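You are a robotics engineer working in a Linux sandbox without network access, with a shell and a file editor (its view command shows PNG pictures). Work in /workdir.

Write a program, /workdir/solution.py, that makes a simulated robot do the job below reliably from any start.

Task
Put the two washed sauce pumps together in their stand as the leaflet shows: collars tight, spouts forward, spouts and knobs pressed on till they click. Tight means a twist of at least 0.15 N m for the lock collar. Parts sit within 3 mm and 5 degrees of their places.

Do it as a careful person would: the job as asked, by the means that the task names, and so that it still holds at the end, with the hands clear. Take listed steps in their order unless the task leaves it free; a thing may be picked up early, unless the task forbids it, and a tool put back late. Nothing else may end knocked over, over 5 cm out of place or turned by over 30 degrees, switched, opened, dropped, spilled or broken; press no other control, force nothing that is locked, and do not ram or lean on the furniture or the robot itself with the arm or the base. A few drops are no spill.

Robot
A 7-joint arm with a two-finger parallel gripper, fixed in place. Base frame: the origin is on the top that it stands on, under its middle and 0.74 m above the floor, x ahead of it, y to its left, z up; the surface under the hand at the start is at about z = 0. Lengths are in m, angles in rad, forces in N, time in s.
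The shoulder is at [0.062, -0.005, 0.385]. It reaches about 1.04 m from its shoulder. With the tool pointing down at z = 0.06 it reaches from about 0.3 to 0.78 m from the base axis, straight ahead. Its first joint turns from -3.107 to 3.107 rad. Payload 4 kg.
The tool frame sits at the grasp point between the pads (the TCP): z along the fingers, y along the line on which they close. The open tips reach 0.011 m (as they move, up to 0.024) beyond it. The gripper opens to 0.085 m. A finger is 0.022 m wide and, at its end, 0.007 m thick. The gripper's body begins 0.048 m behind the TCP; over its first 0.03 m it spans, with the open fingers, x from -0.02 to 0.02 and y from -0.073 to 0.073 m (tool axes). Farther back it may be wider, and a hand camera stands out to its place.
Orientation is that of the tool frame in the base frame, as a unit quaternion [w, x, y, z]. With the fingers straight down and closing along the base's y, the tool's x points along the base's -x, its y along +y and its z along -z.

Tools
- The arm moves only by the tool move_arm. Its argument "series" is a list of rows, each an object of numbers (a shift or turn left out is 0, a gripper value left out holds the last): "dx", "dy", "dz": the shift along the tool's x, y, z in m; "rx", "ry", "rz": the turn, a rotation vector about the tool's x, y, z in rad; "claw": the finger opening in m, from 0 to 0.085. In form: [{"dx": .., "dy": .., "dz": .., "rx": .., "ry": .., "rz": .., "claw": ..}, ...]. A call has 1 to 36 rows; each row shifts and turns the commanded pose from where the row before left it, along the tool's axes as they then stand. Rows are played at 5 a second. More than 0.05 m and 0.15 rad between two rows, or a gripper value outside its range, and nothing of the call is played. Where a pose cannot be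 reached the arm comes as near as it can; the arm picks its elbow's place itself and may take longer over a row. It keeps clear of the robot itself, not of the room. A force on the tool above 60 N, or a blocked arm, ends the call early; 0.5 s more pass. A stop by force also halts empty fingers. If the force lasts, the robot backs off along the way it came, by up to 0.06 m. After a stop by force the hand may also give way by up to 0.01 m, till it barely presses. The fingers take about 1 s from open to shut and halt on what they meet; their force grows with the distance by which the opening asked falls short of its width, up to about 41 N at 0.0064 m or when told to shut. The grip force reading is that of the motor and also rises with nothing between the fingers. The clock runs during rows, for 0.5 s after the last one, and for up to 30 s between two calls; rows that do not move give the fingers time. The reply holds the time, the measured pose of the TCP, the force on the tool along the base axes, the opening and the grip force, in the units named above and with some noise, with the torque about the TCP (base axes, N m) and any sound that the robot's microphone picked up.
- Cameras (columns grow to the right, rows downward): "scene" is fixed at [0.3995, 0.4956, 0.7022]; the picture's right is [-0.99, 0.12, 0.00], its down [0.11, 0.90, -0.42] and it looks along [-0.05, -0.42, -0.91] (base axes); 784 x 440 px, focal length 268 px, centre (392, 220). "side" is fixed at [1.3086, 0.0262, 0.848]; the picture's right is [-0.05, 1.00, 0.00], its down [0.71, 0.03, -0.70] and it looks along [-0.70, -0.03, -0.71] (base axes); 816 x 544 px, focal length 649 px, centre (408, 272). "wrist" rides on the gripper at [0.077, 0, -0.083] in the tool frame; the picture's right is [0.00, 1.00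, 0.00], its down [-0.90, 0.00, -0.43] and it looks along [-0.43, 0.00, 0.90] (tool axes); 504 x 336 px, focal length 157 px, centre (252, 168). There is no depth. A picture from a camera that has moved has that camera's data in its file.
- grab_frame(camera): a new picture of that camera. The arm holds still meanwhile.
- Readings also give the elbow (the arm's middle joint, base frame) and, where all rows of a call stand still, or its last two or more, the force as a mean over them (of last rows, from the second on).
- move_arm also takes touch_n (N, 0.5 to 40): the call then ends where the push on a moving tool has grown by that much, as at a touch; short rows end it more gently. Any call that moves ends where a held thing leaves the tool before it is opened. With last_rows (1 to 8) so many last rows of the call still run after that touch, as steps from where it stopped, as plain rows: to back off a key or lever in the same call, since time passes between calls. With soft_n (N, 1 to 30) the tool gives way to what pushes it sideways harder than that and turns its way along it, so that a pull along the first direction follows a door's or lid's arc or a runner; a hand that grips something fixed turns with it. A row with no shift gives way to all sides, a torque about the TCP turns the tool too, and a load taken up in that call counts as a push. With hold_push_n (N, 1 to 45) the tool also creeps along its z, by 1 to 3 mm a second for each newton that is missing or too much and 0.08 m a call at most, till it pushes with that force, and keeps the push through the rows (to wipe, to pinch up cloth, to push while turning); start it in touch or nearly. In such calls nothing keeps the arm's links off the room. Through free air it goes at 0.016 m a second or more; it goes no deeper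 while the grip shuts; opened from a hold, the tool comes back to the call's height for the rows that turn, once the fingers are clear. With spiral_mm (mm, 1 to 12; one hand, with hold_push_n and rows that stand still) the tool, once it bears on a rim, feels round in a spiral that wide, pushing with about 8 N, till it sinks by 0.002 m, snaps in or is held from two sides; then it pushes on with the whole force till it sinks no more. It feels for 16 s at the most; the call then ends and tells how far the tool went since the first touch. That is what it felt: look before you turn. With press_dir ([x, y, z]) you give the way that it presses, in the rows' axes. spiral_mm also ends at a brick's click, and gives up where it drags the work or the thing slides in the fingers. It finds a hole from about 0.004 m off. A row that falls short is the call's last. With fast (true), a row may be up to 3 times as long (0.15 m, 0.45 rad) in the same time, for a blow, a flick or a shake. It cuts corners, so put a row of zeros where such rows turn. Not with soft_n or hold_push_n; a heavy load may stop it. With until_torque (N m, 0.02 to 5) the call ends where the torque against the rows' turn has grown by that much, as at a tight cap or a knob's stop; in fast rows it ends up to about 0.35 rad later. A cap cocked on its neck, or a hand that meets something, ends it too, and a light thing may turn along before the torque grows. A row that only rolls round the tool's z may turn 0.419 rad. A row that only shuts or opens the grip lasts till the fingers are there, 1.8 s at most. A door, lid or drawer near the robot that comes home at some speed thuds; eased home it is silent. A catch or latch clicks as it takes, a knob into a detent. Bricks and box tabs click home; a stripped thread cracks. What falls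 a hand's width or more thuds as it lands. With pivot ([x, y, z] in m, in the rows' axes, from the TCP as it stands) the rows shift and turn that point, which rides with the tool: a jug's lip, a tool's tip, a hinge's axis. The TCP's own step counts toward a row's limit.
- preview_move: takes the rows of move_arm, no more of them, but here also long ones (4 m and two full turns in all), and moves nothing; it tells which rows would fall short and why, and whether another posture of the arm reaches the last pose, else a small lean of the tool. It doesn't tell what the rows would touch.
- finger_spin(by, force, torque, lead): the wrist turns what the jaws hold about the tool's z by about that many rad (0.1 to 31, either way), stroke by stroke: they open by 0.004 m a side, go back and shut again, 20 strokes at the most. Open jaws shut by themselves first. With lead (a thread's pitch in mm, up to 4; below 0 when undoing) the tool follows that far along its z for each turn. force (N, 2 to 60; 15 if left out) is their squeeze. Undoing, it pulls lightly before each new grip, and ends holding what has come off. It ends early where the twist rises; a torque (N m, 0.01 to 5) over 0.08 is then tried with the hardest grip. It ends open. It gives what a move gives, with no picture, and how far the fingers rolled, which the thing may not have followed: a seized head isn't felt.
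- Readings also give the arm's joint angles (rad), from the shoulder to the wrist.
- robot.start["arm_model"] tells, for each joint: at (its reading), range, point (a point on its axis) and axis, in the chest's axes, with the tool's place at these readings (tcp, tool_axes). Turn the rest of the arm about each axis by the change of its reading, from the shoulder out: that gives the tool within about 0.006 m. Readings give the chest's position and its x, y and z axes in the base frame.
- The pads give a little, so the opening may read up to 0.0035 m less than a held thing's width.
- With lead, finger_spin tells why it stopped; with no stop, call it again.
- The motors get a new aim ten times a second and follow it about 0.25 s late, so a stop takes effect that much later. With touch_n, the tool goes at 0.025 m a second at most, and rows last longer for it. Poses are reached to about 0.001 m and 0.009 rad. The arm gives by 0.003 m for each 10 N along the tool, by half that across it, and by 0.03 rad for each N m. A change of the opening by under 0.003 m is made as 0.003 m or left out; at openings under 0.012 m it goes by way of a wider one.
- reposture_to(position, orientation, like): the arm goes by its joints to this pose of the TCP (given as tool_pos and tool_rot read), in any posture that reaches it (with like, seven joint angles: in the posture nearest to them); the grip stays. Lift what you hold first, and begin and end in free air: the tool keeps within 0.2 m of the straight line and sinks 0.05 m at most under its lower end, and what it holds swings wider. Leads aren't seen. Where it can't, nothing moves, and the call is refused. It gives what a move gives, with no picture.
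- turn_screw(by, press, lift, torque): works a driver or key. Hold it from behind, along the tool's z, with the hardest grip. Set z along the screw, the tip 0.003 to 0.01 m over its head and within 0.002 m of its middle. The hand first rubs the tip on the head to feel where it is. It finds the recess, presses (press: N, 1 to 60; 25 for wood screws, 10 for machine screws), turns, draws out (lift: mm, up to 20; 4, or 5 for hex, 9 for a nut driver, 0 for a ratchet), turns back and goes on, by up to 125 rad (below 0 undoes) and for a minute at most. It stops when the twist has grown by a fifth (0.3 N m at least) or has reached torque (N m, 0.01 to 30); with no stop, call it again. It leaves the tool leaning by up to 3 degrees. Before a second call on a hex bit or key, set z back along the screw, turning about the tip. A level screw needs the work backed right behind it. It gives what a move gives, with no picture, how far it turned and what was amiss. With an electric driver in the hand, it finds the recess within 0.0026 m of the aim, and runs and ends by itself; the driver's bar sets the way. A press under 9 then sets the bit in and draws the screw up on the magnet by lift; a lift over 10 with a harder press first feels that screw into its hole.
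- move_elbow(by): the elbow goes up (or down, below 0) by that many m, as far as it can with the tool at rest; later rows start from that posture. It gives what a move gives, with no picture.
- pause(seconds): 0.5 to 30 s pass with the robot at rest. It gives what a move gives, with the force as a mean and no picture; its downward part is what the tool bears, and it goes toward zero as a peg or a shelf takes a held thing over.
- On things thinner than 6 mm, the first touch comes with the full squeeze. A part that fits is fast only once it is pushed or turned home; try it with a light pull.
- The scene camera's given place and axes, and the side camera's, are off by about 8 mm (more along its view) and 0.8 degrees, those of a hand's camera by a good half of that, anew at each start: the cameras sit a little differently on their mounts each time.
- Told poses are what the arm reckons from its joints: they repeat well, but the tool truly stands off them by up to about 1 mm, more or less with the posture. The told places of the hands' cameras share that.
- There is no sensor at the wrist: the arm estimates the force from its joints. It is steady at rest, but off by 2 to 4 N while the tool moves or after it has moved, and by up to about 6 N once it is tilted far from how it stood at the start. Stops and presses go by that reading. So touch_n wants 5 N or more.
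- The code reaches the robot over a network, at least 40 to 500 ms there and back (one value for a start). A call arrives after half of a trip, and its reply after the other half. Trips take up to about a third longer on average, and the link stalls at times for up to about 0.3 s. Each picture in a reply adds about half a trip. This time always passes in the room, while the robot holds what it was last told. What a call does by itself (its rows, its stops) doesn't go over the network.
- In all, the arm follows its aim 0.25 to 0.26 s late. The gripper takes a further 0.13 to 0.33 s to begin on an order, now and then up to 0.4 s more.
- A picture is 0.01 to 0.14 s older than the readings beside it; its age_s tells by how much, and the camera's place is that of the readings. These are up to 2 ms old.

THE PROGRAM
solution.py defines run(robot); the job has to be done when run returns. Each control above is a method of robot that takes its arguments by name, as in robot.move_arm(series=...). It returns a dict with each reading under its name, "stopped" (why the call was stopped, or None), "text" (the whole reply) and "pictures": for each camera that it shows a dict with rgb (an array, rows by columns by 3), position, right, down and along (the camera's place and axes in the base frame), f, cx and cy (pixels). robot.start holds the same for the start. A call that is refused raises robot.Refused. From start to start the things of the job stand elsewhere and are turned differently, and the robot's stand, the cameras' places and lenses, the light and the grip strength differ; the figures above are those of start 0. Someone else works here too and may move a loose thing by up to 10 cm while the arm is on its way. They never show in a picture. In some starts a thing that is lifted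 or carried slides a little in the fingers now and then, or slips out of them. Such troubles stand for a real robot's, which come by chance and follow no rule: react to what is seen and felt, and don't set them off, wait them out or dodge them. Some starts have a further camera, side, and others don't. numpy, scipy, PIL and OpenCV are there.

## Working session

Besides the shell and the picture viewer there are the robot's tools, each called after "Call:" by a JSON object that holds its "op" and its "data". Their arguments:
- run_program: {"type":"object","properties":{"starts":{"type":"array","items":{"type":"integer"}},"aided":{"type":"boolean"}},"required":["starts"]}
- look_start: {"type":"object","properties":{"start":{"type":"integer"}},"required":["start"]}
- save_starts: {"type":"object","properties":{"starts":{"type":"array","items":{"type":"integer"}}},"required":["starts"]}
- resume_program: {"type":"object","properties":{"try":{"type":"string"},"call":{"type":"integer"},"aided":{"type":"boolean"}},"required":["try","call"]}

Start 0 reads:
t: 0.0
tool_pos: [0.5464, -0.0506, 0.276]
tool_rot: [0.0, 0.0, 1.0, 0.0]
force: [0.0, 0.0, 0.0]
torque: [0.0, 0.0, 0.0]
gripper_width: 0.0851
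gripper_force: 0.1
joint angles: [0.422, 0.661, 0.88, 1.58, -0.541, 1.161, -2.567]
elbow: [0.3018, 0.1008, 0.7139]
chest position: [-0.0, 0.0001, 0.3847]
chest axes: [[1.0, 0.0002, 0.0], [-0.0002, 1.0, 0.0], [0.0, 0.0, 1.0]]
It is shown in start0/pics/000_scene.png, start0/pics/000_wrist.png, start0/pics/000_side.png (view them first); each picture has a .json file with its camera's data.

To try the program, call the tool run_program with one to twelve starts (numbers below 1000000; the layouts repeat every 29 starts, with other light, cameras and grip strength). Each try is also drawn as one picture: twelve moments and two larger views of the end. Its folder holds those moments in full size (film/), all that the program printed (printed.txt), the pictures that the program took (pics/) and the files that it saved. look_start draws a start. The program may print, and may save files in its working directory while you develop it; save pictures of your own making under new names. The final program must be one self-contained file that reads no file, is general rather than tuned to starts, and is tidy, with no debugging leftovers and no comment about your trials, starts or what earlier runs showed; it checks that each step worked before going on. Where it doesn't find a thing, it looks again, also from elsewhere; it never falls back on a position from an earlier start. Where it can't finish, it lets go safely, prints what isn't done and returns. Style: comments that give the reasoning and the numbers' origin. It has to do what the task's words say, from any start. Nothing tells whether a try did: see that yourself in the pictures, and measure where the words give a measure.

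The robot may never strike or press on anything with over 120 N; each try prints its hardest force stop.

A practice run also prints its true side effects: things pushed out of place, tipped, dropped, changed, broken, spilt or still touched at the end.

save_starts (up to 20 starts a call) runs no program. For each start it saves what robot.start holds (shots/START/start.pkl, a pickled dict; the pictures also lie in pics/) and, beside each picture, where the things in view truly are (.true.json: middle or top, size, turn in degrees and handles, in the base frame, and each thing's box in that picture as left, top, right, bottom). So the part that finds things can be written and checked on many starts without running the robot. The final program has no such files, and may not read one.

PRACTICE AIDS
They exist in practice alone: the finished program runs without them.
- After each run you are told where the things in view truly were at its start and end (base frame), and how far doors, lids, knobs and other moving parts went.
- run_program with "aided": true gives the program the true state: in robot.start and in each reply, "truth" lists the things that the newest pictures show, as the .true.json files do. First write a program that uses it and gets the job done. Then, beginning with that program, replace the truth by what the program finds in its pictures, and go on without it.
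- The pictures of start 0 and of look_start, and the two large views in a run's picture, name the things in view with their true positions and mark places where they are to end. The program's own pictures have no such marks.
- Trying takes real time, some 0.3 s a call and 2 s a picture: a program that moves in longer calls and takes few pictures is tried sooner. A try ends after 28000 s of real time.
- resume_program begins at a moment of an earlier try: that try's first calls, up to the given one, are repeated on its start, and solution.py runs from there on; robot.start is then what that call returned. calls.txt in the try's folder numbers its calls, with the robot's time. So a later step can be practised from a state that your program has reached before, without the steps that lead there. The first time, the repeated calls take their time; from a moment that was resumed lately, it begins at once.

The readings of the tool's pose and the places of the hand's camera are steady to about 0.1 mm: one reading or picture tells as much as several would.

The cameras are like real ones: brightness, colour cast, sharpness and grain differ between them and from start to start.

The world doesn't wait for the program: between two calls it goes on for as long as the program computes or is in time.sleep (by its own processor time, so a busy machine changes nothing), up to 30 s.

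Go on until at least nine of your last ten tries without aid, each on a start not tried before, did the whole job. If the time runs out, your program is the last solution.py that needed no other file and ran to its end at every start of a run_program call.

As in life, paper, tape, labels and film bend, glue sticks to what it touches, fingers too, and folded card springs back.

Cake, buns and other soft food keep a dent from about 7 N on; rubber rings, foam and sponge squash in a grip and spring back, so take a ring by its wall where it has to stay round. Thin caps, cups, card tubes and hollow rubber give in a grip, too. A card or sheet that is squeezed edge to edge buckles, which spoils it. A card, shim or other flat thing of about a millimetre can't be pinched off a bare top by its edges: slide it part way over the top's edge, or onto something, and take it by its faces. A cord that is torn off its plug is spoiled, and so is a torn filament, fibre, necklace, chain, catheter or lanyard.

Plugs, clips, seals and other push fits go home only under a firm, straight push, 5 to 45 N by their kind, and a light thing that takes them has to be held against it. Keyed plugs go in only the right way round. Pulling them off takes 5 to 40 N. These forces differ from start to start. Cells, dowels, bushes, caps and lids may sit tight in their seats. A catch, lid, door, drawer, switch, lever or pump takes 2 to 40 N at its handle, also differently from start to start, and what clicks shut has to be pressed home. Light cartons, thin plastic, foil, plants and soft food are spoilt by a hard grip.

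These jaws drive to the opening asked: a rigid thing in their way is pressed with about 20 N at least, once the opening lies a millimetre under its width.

```bash
cd /workdir; ls -laR . | head -50; cat start0/pics/*.json; nproc; python3 -V; pip list 2>/dev/null | head -50
```

```text
.:
total 16
drwxr-xr-x  4 agent agent 4096 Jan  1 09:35 .
drwxr-xr-x 22 root  root  4096 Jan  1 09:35 ..
drwxr-xr-x  2 agent agent 4096 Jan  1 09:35 pics
drwxr-xr-x  3 agent agent 4096 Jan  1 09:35 start0

./pics:
total 8
drwxr-xr-x 2 agent agent 4096 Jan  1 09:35 .
drwxr-xr-x 4 agent agent 4096 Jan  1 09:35 ..

./start0:
total 12
drwxr-xr-x 3 agent agent 4096 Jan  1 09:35 .
drwxr-xr-x 4 agent agent 4096 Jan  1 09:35 ..
drwxr-xr-x 2 agent agent 4096 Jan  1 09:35 pics

./start0/pics:
total 1524
drwxr-xr-x 2 agent agent   4096 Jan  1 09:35 .
drwxr-xr-x 3 agent agent   4096 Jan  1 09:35 ..
-rw-r--r-- 1 agent agent    198 Jan  1  1970 000_scene.json
-rw-r--r-- 1 agent agent 536034 Jan  1  1970 000_scene.png
-rw-r--r-- 1 agent agent    197 Jan  1  1970 000_side.json
-rw-r--r-- 1 agent agent 703882 Jan  1  1970 000_side.png
-rw-r--r-- 1 agent agent    194 Jan  1  1970 000_wrist.json
-rw-r--r-- 1 agent agent 298731 Jan  1  1970 000_wrist.png
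{"position": [0.3995, 0.4956, 0.7022], "right": [-0.9924, 0.1232, 0.0], "down": [0.1116, 0.8993, -0.4229], "along": [-0.0521, -0.4197, -0.9062], "f": 267.7, "cx": 392.0, "cy": 220.0, "age_s": 0.045}{"position": [1.3086, 0.0262, 0.848], "right": [-0.0486, 0.9988, 0.0], "down": [0.7087, 0.0345, -0.7046], "along": [-0.7038, -0.0343, -0.7096], "f": 648.9, "cx": 408.0, "cy": 272.0, "age_s": 0.047}{"position": [0.4679, -0.051, 0.3585], "right": [0.0004, 1.0, 0.0005], "down": [0.9035, -0.0006, 0.4287], "along": [0.4287, 0.0003, -0.9035], "f": 157.0, "cx": 252.0, "cy": 168.0, "age_s": 0.03}2
Python 3.13.15
```

View /workdir/start0/pics/000_scene.png

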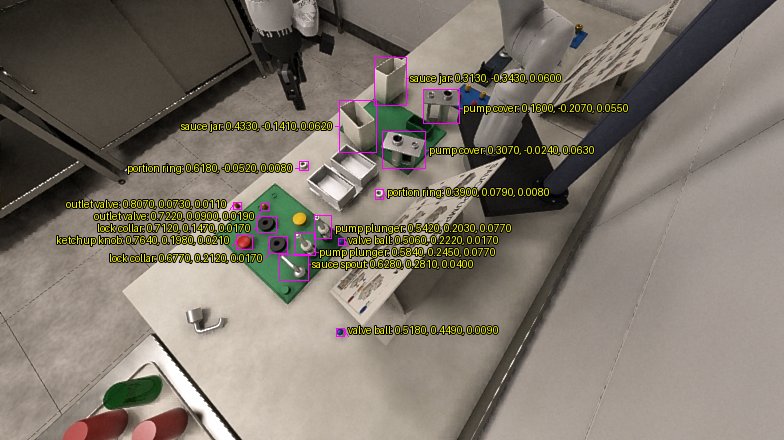

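View /workdir/start0/pics/000_wrist.png

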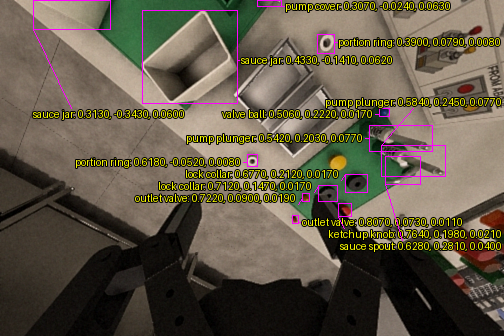

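View /workdir/start0/pics/000_side.png

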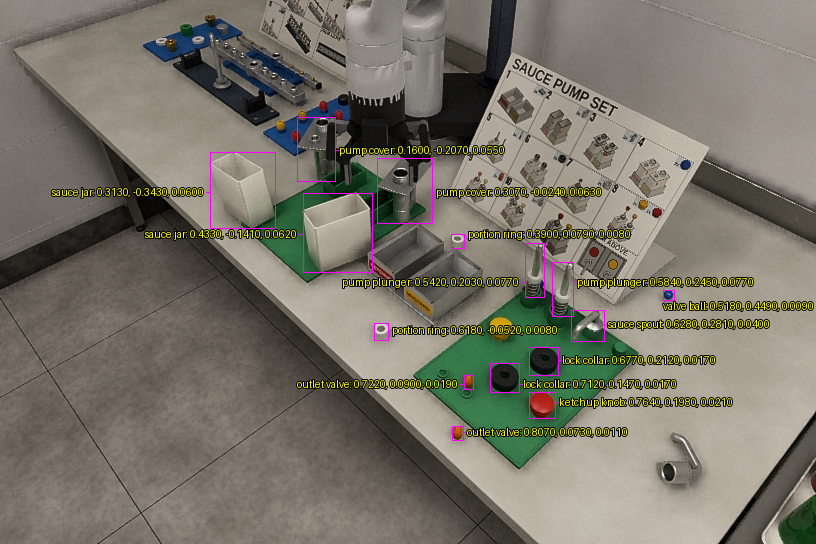

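Call:
{"op": "save_starts", "data": {"starts": [0,1,2,3,4,5,6,7,8,9,10,11,12,13,14,15,16,17,18,19]}}

```text
shots/0: start.pkl, pics/000_scene.true.json, pics/000_wrist.true.json, pics/000_side.true.json
shots/1: start.pkl, pics/000_scene.true.json, pics/000_wrist.true.json, pics/000_side.true.json
shots/2: start.pkl, pics/000_scene.true.json, pics/000_wrist.true.json, pics/000_side.true.json
shots/3: start.pkl, pics/000_scene.true.json, pics/000_wrist.true.json, pics/000_side.true.json
shots/4: start.pkl, pics/000_scene.true.json, pics/000_wrist.true.json, pics/000_side.true.json
shots/5: start.pkl, pics/000_scene.true.json, pics/000_wrist.true.json, pics/000_side.true.json
shots/6: start.pkl, pics/000_scene.true.json, pics/000_wrist.true.json, pics/000_side.true.json
shots/7: start.pkl, pics/000_scene.true.json, pics/000_wrist.true.json, pics/000_side.true.json
shots/8: start.pkl, pics/000_scene.true.json, pics/000_wrist.true.json, pics/000_side.true.json
shots/9: start.pkl, pics/000_scene.true.json, pics/000_wrist.true.json, pics/000_side.true.json
shots/10: start.pkl, pics/000_scene.true.json, pics/000_wrist.true.json, pics/000_side.true.json
shots/11: start.pkl, pics/000_scene.true.json, pics/000_wrist.true.json, pics/000_side.true.json
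shots/12: start.pkl, pics/000_scene.true.json, pics/000_wrist.true.json, pics/000_side.true.json
shots/13: start.pkl, pics/000_scene.true.json, pics/000_wrist.true.json, pics/000_side.true.json
shots/14: start.pkl, pics/000_scene.true.json, pics/000_wrist.true.json, pics/000_side.true.json
shots/15: start.pkl, pics/000_scene.true.json, pics/000_wrist.true.json, pics/000_side.true.json
shots/16: start.pkl, pics/000_scene.true.json, pics/000_wrist.true.json, pics/000_side.true.json
shots/17: start.pkl, pics/000_scene.true.json, pics/000_wrist.true.json, pics/000_side.true.json
shots/18: start.pkl, pics/000_scene.true.json, pics/000_wrist.true.json, pics/000_side.true.json
shots/19: start.pkl, pics/000_scene.true.json, pics/000_wrist.true.json, pics/000_side.true.json
```

```bash
cd /workdir; python3 -c "
import numpy, scipy, cv2, PIL; print(numpy.__version__, scipy.__version__, cv2.__version__, PIL.__version__)"; python3 -c "import sklearn" ; python3 -c "import torch"; python3 -c "import matplotlib"; python3 -c "import numba"; which gcc g++ cc; free -g; lscpu | head -20; df -h /workdir
```

```text
2.3.5 1.16.1 4.12.0 12.3.0
               total        used        free      shared  buff/cache   available
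Mem:               3           0           3           0           0           3
Swap:              0           0           0
Filesystem      Size  Used Avail Use% Mounted on
/dev/vda        252G  1.4G   80G   2% /Traceback (most recent call last):
  File "<string>", line 1, in <module>
    import sklearn
ModuleNotFoundError: No module named 'sklearn'
Traceback (most recent call last):
  File "<string>", line 1, in <module>
    import torch
ModuleNotFoundError: No module named 'torch'
Traceback (most recent call last):
  File "<string>", line 1, in <module>
    import matplotlib
ModuleNotFoundError: No module named 'matplotlib'
Traceback (most recent call last):
  File "<string>", line 1, in <module>
    import numba
ModuleNotFoundError: No module named 'numba'
which: no gcc in (/usr/local/sbin:/usr/local/bin:/usr/sbin:/usr/bin:/sbin:/bin)
which: no g++ in (/usr/local/sbin:/usr/local/bin:/usr/sbin:/usr/bin:/sbin:/bin)
which: no cc in (/usr/local/sbin:/usr/local/bin:/usr/sbin:/usr/bin:/sbin:/bin)
bash: lscpu: command not found
```

Call:
{"op": "save_starts", "data": {"starts": [20,21,22,23,24,25,26,27,28,29,30,31,32,33,34,35,36,37,38,39]}}

```text
shots/20: start.pkl, pics/000_scene.true.json, pics/000_wrist.true.json, pics/000_side.true.json
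shots/21: start.pkl, pics/000_scene.true.json, pics/000_wrist.true.json, pics/000_side.true.json
shots/22: start.pkl, pics/000_scene.true.json, pics/000_wrist.true.json, pics/000_side.true.json
shots/23: start.pkl, pics/000_scene.true.json, pics/000_wrist.true.json, pics/000_side.true.json
shots/24: start.pkl, pics/000_scene.true.json, pics/000_wrist.true.json, pics/000_side.true.json
shots/25: start.pkl, pics/000_scene.true.json, pics/000_wrist.true.json, pics/000_side.true.json
shots/26: start.pkl, pics/000_scene.true.json, pics/000_wrist.true.json, pics/000_side.true.json
shots/27: start.pkl, pics/000_scene.true.json, pics/000_wrist.true.json, pics/000_side.true.json
shots/28: start.pkl, pics/000_scene.true.json, pics/000_wrist.true.json, pics/000_side.true.json
shots/29: start.pkl, pics/000_scene.true.json, pics/000_wrist.true.json, pics/000_side.true.json
shots/30: start.pkl, pics/000_scene.true.json, pics/000_wrist.true.json, pics/000_side.true.json
shots/31: start.pkl, pics/000_scene.true.json, pics/000_wrist.true.json, pics/000_side.true.json
shots/32: start.pkl, pics/000_scene.true.json, pics/000_wrist.true.json, pics/000_side.true.json
shots/33: start.pkl, pics/000_scene.true.json, pics/000_wrist.true.json, pics/000_side.true.json
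shots/34: start.pkl, pics/000_scene.true.json, pics/000_wrist.true.json, pics/000_side.true.json
shots/35: start.pkl, pics/000_scene.true.json, pics/000_wrist.true.json, pics/000_side.true.json
shots/36: start.pkl, pics/000_scene.true.json, pics/000_wrist.true.json, pics/000_side.true.json
shots/37: start.pkl, pics/000_scene.true.json, pics/000_wrist.true.json, pics/000_side.true.json
shots/38: start.pkl, pics/000_scene.true.json, pics/000_wrist.true.json, pics/000_side.true.json
shots/39: start.pkl, pics/000_scene.true.json, pics/000_wrist.true.json, pics/000_side.true.json
```

```bash
cd /workdir; ls shots/0 shots/0/pics; python3 -c "
import json,pickle
for c in ['scene','side','wrist']:
    d=json.load(open(f'shots/0/pics/000_{c}.true.json'))
    print(c)
    if isinstance(d,list):
        for x in d: print(x)
    else:
        for k,v in d.items():
            if isinstance(v,list):
                print(k)
                for x in v: print('  ',x)
            else: print(k,v)
s=pickle.load(open('shots/0/start.pkl','rb'))
for k,v in s.items():
    if k!='pictures': print(k,v)
print({k:list(v.keys()) for k,v in s['pictures'].items()})
"
```

```text
shots/0:
pics
start.pkl

shots/0/pics:
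000_scene.json
000_scene.png
000_scene.true.json
000_side.json
000_side.png
000_side.true.json
000_wrist.json
000_wrist.png
000_wrist.true.json
scene
time_s 0.0
things
   {'name': 'sauce jar', 'centre': [0.313, -0.343, 0.06], 'size': [0.058, 0.108, 0.108], 'yaw': -44.0, 'tilt': 7, 'foot_top_z': [0.0, 0.12], 'box': [374, 57, 406, 105]}
   {'name': 'pump cover', 'centre': [0.16, -0.207, 0.055], 'size': [0.062, 0.112, 0.11], 'yaw': 79.0, 'tilt': 0, 'foot_top_z': [0.0, 0.11], 'box': [423, 89, 459, 123]}
   {'name': 'valve ball', 'centre': [0.518, 0.449, 0.009], 'size': [0.017, 0.017, 0.017], 'yaw': -45.0, 'tilt': 0, 'foot_top_z': [0.0, 0.017], 'box': [336, 328, 344, 336]}
   {'name': 'pump plunger', 'centre': [0.542, 0.203, 0.077], 'size': [0.025, 0.025, 0.137], 'yaw': -135.0, 'tilt': 0, 'foot_top_z': [0.008, 0.145], 'box': [314, 215, 331, 238]}
   {'name': 'portion ring', 'centre': [0.618, -0.052, 0.008], 'size': [0.024, 0.024, 0.016], 'yaw': 85.0, 'tilt': 0, 'foot_top_z': [0.0, 0.016], 'box': [299, 161, 308, 170]}
   {'name': 'outlet valve', 'centre': [0.722, 0.09, 0.019], 'size': [0.014, 0.014, 0.022], 'yaw': 140.0, 'tilt': 0, 'foot_top_z': [0.008, 0.03], 'box': [261, 203, 269, 210]}
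   {'name': 'sauce jar', 'centre': [0.433, -0.141, 0.062], 'size': [0.058, 0.108, 0.108], 'yaw': 31.0, 'tilt': 0, 'foot_top_z': [0.008, 0.116], 'box': [339, 100, 376, 152]}
   {'name': 'pump cover', 'centre': [0.307, -0.024, 0.063], 'size': [0.062, 0.112, 0.11], 'yaw': -115.0, 'tilt': 0, 'foot_top_z': [0.008, 0.118], 'box': [382, 131, 425, 168]}
   {'name': 'valve ball', 'centre': [0.506, 0.222, 0.017], 'size': [0.017, 0.017, 0.017], 'yaw': -67.0, 'tilt': 0, 'foot_top_z': [0.008, 0.025], 'box': [338, 238, 344, 245]}
   {'name': 'pump plunger', 'centre': [0.584, 0.245, 0.077], 'size': [0.025, 0.025, 0.137], 'yaw': -135.0, 'tilt': 0, 'foot_top_z': [0.008, 0.145], 'box': [295, 233, 315, 255]}
   {'name': 'portion ring', 'centre': [0.39, 0.079, 0.008], 'size': [0.024, 0.024, 0.016], 'yaw': -1.0, 'tilt': 0, 'foot_top_z': [0.0, 0.016], 'box': [375, 189, 383, 199]}
   {'name': 'outlet valve', 'centre': [0.807, 0.073, 0.011], 'size': [0.014, 0.014, 0.022], 'yaw': -91.0, 'tilt': 0, 'foot_top_z': [0.0, 0.022], 'box': [233, 202, 241, 209]}
   {'name': 'lock collar', 'centre': [0.712, 0.147, 0.017], 'size': [0.043, 0.043, 0.018], 'yaw': -135.0, 'tilt': 0, 'foot_top_z': [0.008, 0.026], 'box': [257, 216, 276, 232]}
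   {'name': 'ketchup knob', 'centre': [0.764, 0.198, 0.021], 'size': [0.036, 0.036, 0.026], 'yaw': -135.0, 'tilt': 0, 'foot_top_z': [0.008, 0.034], 'box': [236, 235, 252, 249]}
   {'name': 'sauce spout', 'centre': [0.628, 0.281, 0.04], 'size': [0.03, 0.078, 0.064], 'yaw': 45.0, 'tilt': 0, 'foot_top_z': [0.008, 0.072], 'box': [279, 254, 308, 280]}
   {'name': 'lock collar', 'centre': [0.677, 0.212, 0.017], 'size': [0.043, 0.043, 0.018], 'yaw': -179.0, 'tilt': 0, 'foot_top_z': [0.008, 0.026], 'box': [269, 236, 287, 253]}
side
time_s 0.0
things
   {'name': 'sauce jar', 'centre': [0.313, -0.343, 0.06], 'size': [0.058, 0.108, 0.108], 'yaw': -44.0, 'tilt': 7, 'foot_top_z': [0.0, 0.12], 'box': [210, 152, 275, 228]}
   {'name': 'pump cover', 'centre': [0.16, -0.207, 0.055], 'size': [0.062, 0.112, 0.11], 'yaw': 79.0, 'tilt': 0, 'foot_top_z': [0.0, 0.11], 'box': [297, 117, 335, 181]}
   {'name': 'valve ball', 'centre': [0.518, 0.449, 0.009], 'size': [0.017, 0.017, 0.017], 'yaw': -45.0, 'tilt': 0, 'foot_top_z': [0.0, 0.017], 'box': [663, 290, 674, 300]}
   {'name': 'pump plunger', 'centre': [0.542, 0.203, 0.077], 'size': [0.025, 0.025, 0.137], 'yaw': -135.0, 'tilt': 0, 'foot_top_z': [0.008, 0.145], 'box': [525, 243, 544, 297]}
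   {'name': 'portion ring', 'centre': [0.618, -0.052, 0.008], 'size': [0.024, 0.024, 0.016], 'yaw': 85.0, 'tilt': 0, 'foot_top_z': [0.0, 0.016], 'box': [374, 323, 388, 340]}
   {'name': 'outlet valve', 'centre': [0.722, 0.09, 0.019], 'size': [0.014, 0.014, 0.022], 'yaw': 140.0, 'tilt': 0, 'foot_top_z': [0.008, 0.03], 'box': [464, 375, 473, 389]}
   {'name': 'sauce jar', 'centre': [0.433, -0.141, 0.062], 'size': [0.058, 0.108, 0.108], 'yaw': 31.0, 'tilt': 0, 'foot_top_z': [0.008, 0.116], 'box': [303, 193, 372, 272]}
   {'name': 'pump cover', 'centre': [0.307, -0.024, 0.063], 'size': [0.062, 0.112, 0.11], 'yaw': -115.0, 'tilt': 0, 'foot_top_z': [0.008, 0.118], 'box': [377, 158, 432, 223]}
   {'name': 'valve ball', 'centre': [0.506, 0.222, 0.017], 'size': [0.017, 0.017, 0.017], 'yaw': -67.0, 'tilt': 0, 'foot_top_z': [0.008, 0.025]}
   {'name': 'pump plunger', 'centre': [0.584, 0.245, 0.077], 'size': [0.025, 0.025, 0.137], 'yaw': -135.0, 'tilt': 0, 'foot_top_z': [0.008, 0.145], 'box': [552, 262, 573, 316]}
   {'name': 'portion ring', 'centre': [0.39, 0.079, 0.008], 'size': [0.024, 0.024, 0.016], 'yaw': -1.0, 'tilt': 0, 'foot_top_z': [0.0, 0.016], 'box': [451, 234, 464, 248]}
   {'name': 'outlet valve', 'centre': [0.807, 0.073, 0.011], 'size': [0.014, 0.014, 0.022], 'yaw': -91.0, 'tilt': 0, 'foot_top_z': [0.0, 0.022], 'box': [452, 426, 463, 440]}
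   {'name': 'lock collar', 'centre': [0.712, 0.147, 0.017], 'size': [0.043, 0.043, 0.018], 'yaw': -135.0, 'tilt': 0, 'foot_top_z': [0.008, 0.026], 'box': [490, 363, 519, 392]}
   {'name': 'ketchup knob', 'centre': [0.764, 0.198, 0.021], 'size': [0.036, 0.036, 0.026], 'yaw': -135.0, 'tilt': 0, 'foot_top_z': [0.008, 0.034], 'box': [529, 392, 555, 418]}
   {'name': 'sauce spout', 'centre': [0.628, 0.281, 0.04], 'size': [0.03, 0.078, 0.064], 'yaw': 45.0, 'tilt': 0, 'foot_top_z': [0.008, 0.072], 'box': [571, 310, 604, 341]}
   {'name': 'lock collar', 'centre': [0.677, 0.212, 0.017], 'size': [0.043, 0.043, 0.018], 'yaw': -179.0, 'tilt': 0, 'foot_top_z': [0.008, 0.026], 'box': [529, 347, 558, 375]}
wrist
time_s 0.0
things
   {'name': 'sauce jar', 'centre': [0.313, -0.343, 0.06], 'size': [0.058, 0.108, 0.108], 'yaw': -44.0, 'tilt': 7, 'foot_top_z': [0.0, 0.12], 'box': [33, 0, 110, 29]}
   {'name': 'pump cover', 'centre': [0.16, -0.207, 0.055], 'size': [0.062, 0.112, 0.11], 'yaw': 79.0, 'tilt': 0, 'foot_top_z': [0.0, 0.11]}
   {'name': 'valve ball', 'centre': [0.518, 0.449, 0.009], 'size': [0.017, 0.017, 0.017], 'yaw': -45.0, 'tilt': 0, 'foot_top_z': [0.0, 0.017]}
   {'name': 'pump plunger', 'centre': [0.542, 0.203, 0.077], 'size': [0.025, 0.025, 0.137], 'yaw': -135.0, 'tilt': 0, 'foot_top_z': [0.008, 0.145], 'box': [369, 125, 432, 151]}
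   {'name': 'portion ring', 'centre': [0.618, -0.052, 0.008], 'size': [0.024, 0.024, 0.016], 'yaw': 85.0, 'tilt': 0, 'foot_top_z': [0.0, 0.016], 'box': [247, 154, 257, 166]}
   {'name': 'outlet valve', 'centre': [0.722, 0.09, 0.019], 'size': [0.014, 0.014, 0.022], 'yaw': 140.0, 'tilt': 0, 'foot_top_z': [0.008, 0.03], 'box': [302, 193, 309, 201]}
   {'name': 'sauce jar', 'centre': [0.433, -0.141, 0.062], 'size': [0.058, 0.108, 0.108], 'yaw': 31.0, 'tilt': 0, 'foot_top_z': [0.008, 0.116], 'box': [142, 10, 237, 103]}
   {'name': 'pump cover', 'centre': [0.307, -0.024, 0.063], 'size': [0.062, 0.112, 0.11], 'yaw': -115.0, 'tilt': 0, 'foot_top_z': [0.008, 0.118], 'box': [257, 0, 281, 6]}
   {'name': 'valve ball', 'centre': [0.506, 0.222, 0.017], 'size': [0.017, 0.017, 0.017], 'yaw': -67.0, 'tilt': 0, 'foot_top_z': [0.008, 0.025], 'box': [379, 108, 389, 116]}
   {'name': 'pump plunger', 'centre': [0.584, 0.245, 0.077], 'size': [0.025, 0.025, 0.137], 'yaw': -135.0, 'tilt': 0, 'foot_top_z': [0.008, 0.145], 'box': [381, 145, 445, 176]}
   {'name': 'portion ring', 'centre': [0.39, 0.079, 0.008], 'size': [0.024, 0.024, 0.016], 'yaw': -1.0, 'tilt': 0, 'foot_top_z': [0.0, 0.016], 'box': [317, 34, 334, 53]}
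   {'name': 'outlet valve', 'centre': [0.807, 0.073, 0.011], 'size': [0.014, 0.014, 0.022], 'yaw': -91.0, 'tilt': 0, 'foot_top_z': [0.0, 0.022], 'box': [292, 215, 298, 223]}
   {'name': 'lock collar', 'centre': [0.712, 0.147, 0.017], 'size': [0.043, 0.043, 0.018], 'yaw': -135.0, 'tilt': 0, 'foot_top_z': [0.008, 0.026], 'box': [318, 185, 337, 201]}
   {'name': 'ketchup knob', 'centre': [0.764, 0.198, 0.021], 'size': [0.036, 0.036, 0.026], 'yaw': -135.0, 'tilt': 0, 'foot_top_z': [0.008, 0.034], 'box': [338, 203, 351, 216]}
   {'name': 'sauce spout', 'centre': [0.628, 0.281, 0.04], 'size': [0.03, 0.078, 0.064], 'yaw': 45.0, 'tilt': 0, 'foot_top_z': [0.008, 0.072], 'box': [385, 156, 420, 184]}
   {'name': 'lock collar', 'centre': [0.677, 0.212, 0.017], 'size': [0.043, 0.043, 0.018], 'yaw': -179.0, 'tilt': 0, 'foot_top_z': [0.008, 0.026], 'box': [345, 174, 367, 192]}
stopped None
text t: 0.0
tool_pos: [0.5464, -0.0506, 0.276]
tool_rot: [0.0, 0.0, 1.0, 0.0]
force: [0.0, 0.0, 0.0]
torque: [0.0, 0.0, 0.0]
gripper_width: 0.0851
gripper_force: 0.1
joint angles: [0.422, 0.661, 0.88, 1.58, -0.541, 1.161, -2.567]
elbow: [0.3018, 0.1008, 0.7139]
chest position: [-0.0, 0.0001, 0.3847]
chest axes: [[1.0, 0.0002, 0.0], [-0.0002, 1.0, 0.0], [0.0, 0.0, 1.0]]
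t 0.0
tool_pos [0.5464, -0.0506, 0.276]
tool_rot [0.0, 0.0, 1.0, 0.0]
force [0.0, 0.0, 0.0]
torque [0.0, 0.0, 0.0]
gripper_width 0.0851
gripper_force 0.1
joint angles [0.422, 0.661, 0.88, 1.58, -0.541, 1.161, -2.567]
elbow [0.3018, 0.1008, 0.7139]
chest position [-0.0, 0.0001, 0.3847]
chest axes [[1.0, 0.0002, 0.0], [-0.0002, 1.0, 0.0], [0.0, 0.0, 1.0]]
arm_model {'at': [0.42272, 0.66113, 0.87965, 1.58022, -0.54175, 1.16029, -2.56755], 'range': [[-3.05433, 3.05433], [-2.19911, 2.19911], [-3.05433, 3.05433], [0.03491, 2.53073], [-3.05433, 3.05433], [-2.04204, 2.04204], [-3.05433, 3.05433]], 'point': [[0.06, 0.0, -0.1283], [0.0622, -0.0049, 0.0], [0.1826, 0.0423, 0.1661], [0.3023, 0.1006, 0.3291], [0.4646, 0.0019, 0.243], [0.5462, -0.0507, 0.2008], [0.5463, -0.0507, 0.0333]], 'axis': [[0.0, 0.0, 1.0], [-0.4102, 0.912, 0.0], [-0.5599, -0.2519, -0.7894], [0.2931, 0.8308, -0.473], [-0.7697, 0.4986, 0.3988], [0.5436, 0.8393, -0.0002], [-0.0002, 0.0004, 1.0]], 'slides': [False, False, False, False, False, False, False], 'tcp': [0.5463, -0.0507, -0.1087], 'tool_axes': [[-1.0, 0.0007, -0.0002], [0.0007, 1.0, -0.0004], [0.0002, -0.0004, -1.0]]}
{'scene': ['position', 'right', 'down', 'along', 'f', 'cx', 'cy', 'age_s', 'rgb'], 'wrist': ['position', 'right', 'down', 'along', 'f', 'cx', 'cy', 'age_s', 'rgb'], 'side': ['position', 'right', 'down', 'along', 'f', 'cx', 'cy', 'age_s', 'rgb']}
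```

```bash
cd /workdir; python3 -c "
import json,pickle,numpy as np
from PIL import Image
for s in range(40):
    d=pickle.load(open(f'shots/{s}/start.pkl','rb'))
    print(s,d['tool_pos'],d['tool_rot'],{k:(np.round(v['position'],2).tolist(),round(v['f']),v['rgb'].shape[:2]) for k,v in d['pictures'].items()})
ims=[Image.open(f'shots/{s}/pics/000_side.png') for s in range(1,5)]
W=Image.new('RGB',(816*2,544*2))
for i,im in enumerate(ims): W.paste(im,(816*(i%2),544*(i//2)))
W.save('/tmp/a.png')
im=Image.open('shots/0/pics/000_side.png').crop((430,40,730,320)).resize((1200,1120),Image.LANCZOS); im.save('/tmp/b.png')
"
```

```text
0 [0.5464, -0.0506, 0.276] [0.0, 0.0, 1.0, 0.0] {'scene': ([0.4, 0.5, 0.7], 268, (440, 784)), 'wrist': ([0.47, -0.05, 0.36], 157, (336, 504)), 'side': ([1.31, 0.03, 0.85], 649, (544, 816))}
1 [0.4213, 0.3434, 0.3187] [0.0, -0.001, 1.0, 0.0] {'scene': ([0.4, -0.49, 0.7], 254, (440, 784)), 'wrist': ([0.35, 0.34, 0.4], 157, (336, 504)), 'side': ([1.24, -0.03, 0.82], 710, (544, 816))}
2 [0.5069, -0.1954, 0.3217] [0.0, 0.0, 1.0, 0.0] {'scene': ([0.22, -0.5, 0.7], 295, (440, 784)), 'wrist': ([0.43, -0.19, 0.4], 157, (336, 504)), 'side': ([0.74, 0.58, 0.53], 728, (544, 816))}
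3 [0.5392, -0.0649, 0.2821] [0.0, -0.001, 1.0, 0.0] {'scene': ([0.39, 0.49, 0.71], 236, (440, 784)), 'wrist': ([0.46, -0.07, 0.36], 157, (336, 504)), 'side': ([0.42, 0.8, 0.78], 644, (544, 816))}
4 [0.349, 0.3087, 0.2779] [-0.001, 0.0, 1.0, 0.0] {'scene': ([0.41, -0.5, 0.7], 259, (440, 784)), 'wrist': ([0.27, 0.31, 0.36], 157, (336, 504)), 'side': ([1.11, -0.1, 0.94], 717, (544, 816))}
5 [0.446, 0.3103, 0.3003] [0.0, -0.001, 1.0, 0.0] {'scene': ([0.4, 0.64, 0.54], 348, (440, 784)), 'wrist': ([0.37, 0.31, 0.38], 157, (336, 504)), 'side': ([1.38, -0.05, 0.8], 684, (544, 816))}
6 [0.5048, 0.1997, 0.2973] [-0.001, -0.001, 1.0, 0.0] {'scene': ([0.4, 0.64, 0.7], 361, (440, 784)), 'wrist': ([0.43, 0.2, 0.38], 157, (336, 504)), 'side': ([1.19, -0.34, 0.79], 553, (544, 816))}
7 [0.5233, -0.1473, 0.3338] [0.0, 0.0, 1.0, 0.0] {'scene': ([0.23, 0.65, 0.55], 273, (440, 784)), 'wrist': ([0.45, -0.15, 0.42], 157, (336, 504)), 'side': ([0.53, 0.6, 0.96], 568, (544, 816))}
8 [0.594, -0.105, 0.2598] [0.001, -0.001, 1.0, -0.001] {'scene': ([0.4, 0.5, 0.7], 284, (440, 784)), 'wrist': ([0.52, -0.1, 0.34], 157, (336, 504)), 'side': ([1.35, -0.13, 0.73], 656, (544, 816))}
9 [0.2201, 0.3632, 0.3025] [0.0, 0.0, 1.0, 0.0] {'scene': ([0.4, 0.64, 0.55], 325, (440, 784)), 'wrist': ([0.14, 0.36, 0.38], 157, (336, 504)), 'side': ([0.5, 0.71, 0.95], 702, (544, 816))}
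10 [0.4102, 0.1825, 0.3539] [0.001, 0.0, 1.0, 0.0] {'scene': ([0.23, 0.65, 0.54], 264, (440, 784)), 'wrist': ([0.33, 0.18, 0.44], 157, (336, 504)), 'side': ([0.48, 0.84, 0.82], 623, (544, 816))}
11 [0.3676, -0.2357, 0.286] [0.001, -0.001, 1.0, 0.0] {'scene': ([0.41, 0.65, 0.71], 236, (440, 784)), 'wrist': ([0.29, -0.24, 0.37], 157, (336, 504)), 'side': ([1.26, -0.01, 0.81], 597, (544, 816))}
12 [0.4645, -0.282, 0.333] [0.0, 0.0, 1.0, 0.0] {'scene': ([0.4, 0.64, 0.7], 268, (440, 784)), 'wrist': ([0.39, -0.28, 0.42], 157, (336, 504)), 'side': ([1.15, -0.26, 0.91], 583, (544, 816))}
13 [0.4875, -0.2398, 0.3519] [0.0, -0.001, 1.0, 0.0] {'scene': ([0.4, 0.5, 0.7], 266, (440, 784)), 'wrist': ([0.41, -0.24, 0.43], 157, (336, 504)), 'side': ([0.58, 0.73, 0.8], 614, (544, 816))}
14 [0.2632, -0.3341, 0.3067] [0.0, 0.0, 1.0, 0.0] {'scene': ([0.4, -0.5, 0.7], 313, (440, 784)), 'wrist': ([0.19, -0.33, 0.39], 157, (336, 504)), 'side': ([0.89, 0.45, 1.09], 747, (544, 816))}
15 [0.5419, 0.0439, 0.3487] [0.001, 0.0, 1.0, 0.001] {'scene': ([0.4, 0.64, 0.55], 348, (440, 784)), 'wrist': ([0.47, 0.04, 0.43], 157, (336, 504)), 'side': ([1.44, -0.08, 0.73], 714, (544, 816))}
16 [0.3268, 0.2967, 0.2818] [0.0, 0.0, 1.0, 0.0] {'scene': ([0.4, -0.49, 0.7], 236, (440, 784)), 'wrist': ([0.25, 0.3, 0.36], 157, (336, 504)), 'side': ([1.43, -0.04, 1.19], 747, (544, 816))}
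17 [0.3717, 0.3965, 0.2844] [0.0, 0.0, 1.0, 0.0] {'scene': ([0.06, 0.5, 0.7], 298, (440, 784)), 'wrist': ([0.29, 0.4, 0.37], 157, (336, 504)), 'side': ([1.28, -0.15, 0.78], 588, (544, 816))}
18 [0.5188, -0.0615, 0.2829] [0.0, -0.001, 1.0, -0.001] {'scene': ([0.4, 0.49, 0.7], 331, (440, 784)), 'wrist': ([0.44, -0.06, 0.37], 157, (336, 504)), 'side': ([1.16, -0.17, 0.98], 599, (544, 816))}
19 [0.4857, 0.1398, 0.3014] [0.002, 0.0, 1.0, 0.0] {'scene': ([0.41, -0.5, 0.7], 301, (440, 784)), 'wrist': ([0.41, 0.14, 0.38], 157, (336, 504)), 'side': ([1.3, -0.42, 0.68], 622, (544, 816))}
20 [0.4714, 0.1929, 0.3345] [0.0, 0.0, 1.0, 0.0] {'scene': ([0.06, 0.5, 0.54], 274, (440, 784)), 'wrist': ([0.39, 0.19, 0.42], 157, (336, 504)), 'side': ([0.29, 0.58, 0.94], 596, (544, 816))}
21 [0.4113, -0.2451, 0.2635] [-0.001, 0.0, 1.0, 0.0] {'scene': ([0.22, 0.49, 0.54], 236, (440, 784)), 'wrist': ([0.34, -0.24, 0.35], 157, (336, 504)), 'side': ([1.38, 0.13, 0.79], 700, (544, 816))}
22 [0.3684, 0.2832, 0.2968] [0.0, 0.0, 1.0, 0.0] {'scene': ([0.22, 0.64, 0.54], 272, (440, 784)), 'wrist': ([0.29, 0.28, 0.38], 157, (336, 504)), 'side': ([1.47, -0.22, 1.14], 727, (544, 816))}
23 [0.543, 0.024, 0.2888] [0.001, 0.001, 1.0, 0.001] {'scene': ([0.05, -0.65, 0.7], 236, (440, 784)), 'wrist': ([0.46, 0.02, 0.37], 157, (336, 504)), 'side': ([0.82, -0.8, 0.93], 580, (544, 816))}
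24 [0.3823, 0.2454, 0.2773] [0.0, 0.0, 1.0, 0.0] {'scene': ([0.4, 0.64, 0.54], 310, (440, 784)), 'wrist': ([0.31, 0.25, 0.36], 157, (336, 504)), 'side': ([0.65, 0.64, 0.92], 569, (544, 816))}
25 [0.5805, -0.1326, 0.2623] [0.001, 0.0, 1.0, -0.001] {'scene': ([0.22, 0.65, 0.7], 290, (440, 784)), 'wrist': ([0.5, -0.13, 0.34], 157, (336, 504)), 'side': ([1.38, -0.0, 0.75], 711, (544, 816))}
26 [0.4712, -0.2571, 0.3032] [-0.002, 0.001, 1.0, 0.001] {'scene': ([0.23, 0.64, 0.71], 280, (440, 784)), 'wrist': ([0.4, -0.26, 0.39], 157, (336, 504)), 'side': ([1.24, 0.01, 0.87], 744, (544, 816))}
27 [0.4887, 0.1687, 0.2692] [0.001, 0.0, 1.0, -0.001] {'scene': ([0.06, 0.65, 0.55], 264, (440, 784)), 'wrist': ([0.41, 0.17, 0.35], 157, (336, 504)), 'side': ([0.57, 0.78, 0.79], 565, (544, 816))}
28 [0.5327, 0.1318, 0.2745] [0.001, 0.0, 1.0, 0.0] {'scene': ([0.4, -0.49, 0.7], 332, (440, 784)), 'wrist': ([0.46, 0.13, 0.36], 157, (336, 504)), 'side': ([0.75, 0.79, 0.75], 687, (544, 816))}
29 [0.5225, -0.1483, 0.3275] [0.0, 0.0, 1.0, 0.0] {'scene': ([0.4, 0.49, 0.54], 248, (440, 784)), 'wrist': ([0.44, -0.15, 0.41], 157, (336, 504)), 'side': ([1.33, 0.04, 0.82], 650, (544, 816))}
30 [0.5122, 0.1813, 0.2981] [0.0, 0.0, 1.0, 0.0] {'scene': ([0.4, 0.64, 0.7], 258, (440, 784)), 'wrist': ([0.44, 0.18, 0.38], 157, (336, 504)), 'side': ([1.14, -0.12, 0.89], 670, (544, 816))}
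31 [0.5066, -0.1956, 0.3309] [0.0, 0.001, 1.0, 0.0] {'scene': ([0.22, 0.49, 0.71], 293, (440, 784)), 'wrist': ([0.43, -0.2, 0.41], 157, (336, 504)), 'side': ([0.91, -1.1, 0.8], 696, (544, 816))}
32 [0.5076, 0.1806, 0.3516] [0.0, 0.0, 1.0, 0.0] {'scene': ([0.4, -0.5, 0.7], 349, (440, 784)), 'wrist': ([0.43, 0.18, 0.43], 157, (336, 504)), 'side': ([1.39, -0.16, 0.73], 747, (544, 816))}
33 [0.4995, 0.2514, 0.3207] [0.0, 0.0, 1.0, 0.0] {'scene': ([0.22, 0.49, 0.54], 334, (440, 784)), 'wrist': ([0.42, 0.25, 0.4], 157, (336, 504)), 'side': ([1.24, 0.01, 0.84], 747, (544, 816))}
34 [0.4177, 0.1609, 0.27] [0.001, 0.0, 1.0, 0.0] {'scene': ([0.22, 0.64, 0.54], 360, (440, 784)), 'wrist': ([0.34, 0.16, 0.35], 157, (336, 504)), 'side': ([1.25, -0.05, 0.93], 634, (544, 816))}
35 [0.4451, -0.3156, 0.3496] [0.0, 0.0, 1.0, 0.0] {'scene': ([0.41, 0.64, 0.71], 236, (440, 784)), 'wrist': ([0.37, -0.32, 0.43], 157, (336, 504)), 'side': ([1.22, -0.31, 0.77], 568, (544, 816))}
36 [0.4994, -0.2145, 0.2997] [0.001, 0.0, 1.0, 0.0] {'scene': ([0.23, 0.65, 0.7], 277, (440, 784)), 'wrist': ([0.42, -0.21, 0.38], 157, (336, 504)), 'side': ([1.31, 0.02, 0.77], 643, (544, 816))}
37 [0.4722, -0.2696, 0.3614] [0.0, -0.002, 1.0, 0.0] {'scene': ([0.4, 0.49, 0.55], 303, (440, 784)), 'wrist': ([0.4, -0.27, 0.44], 157, (336, 504)), 'side': ([1.32, 0.25, 0.65], 600, (544, 816))}
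38 [0.5277, 0.1471, 0.3525] [0.0, -0.001, 1.0, 0.0] {'scene': ([0.22, 0.49, 0.7], 327, (440, 784)), 'wrist': ([0.45, 0.15, 0.43], 157, (336, 504)), 'side': ([0.58, 0.77, 0.92], 739, (544, 816))}
39 [0.4991, 0.0289, 0.3402] [0.0, 0.0, 1.0, 0.0] {'scene': ([0.06, 0.64, 0.55], 365, (440, 784)), 'wrist': ([0.42, 0.03, 0.42], 157, (336, 504)), 'side': ([1.47, 0.07, 0.65], 669, (544, 816))}
```

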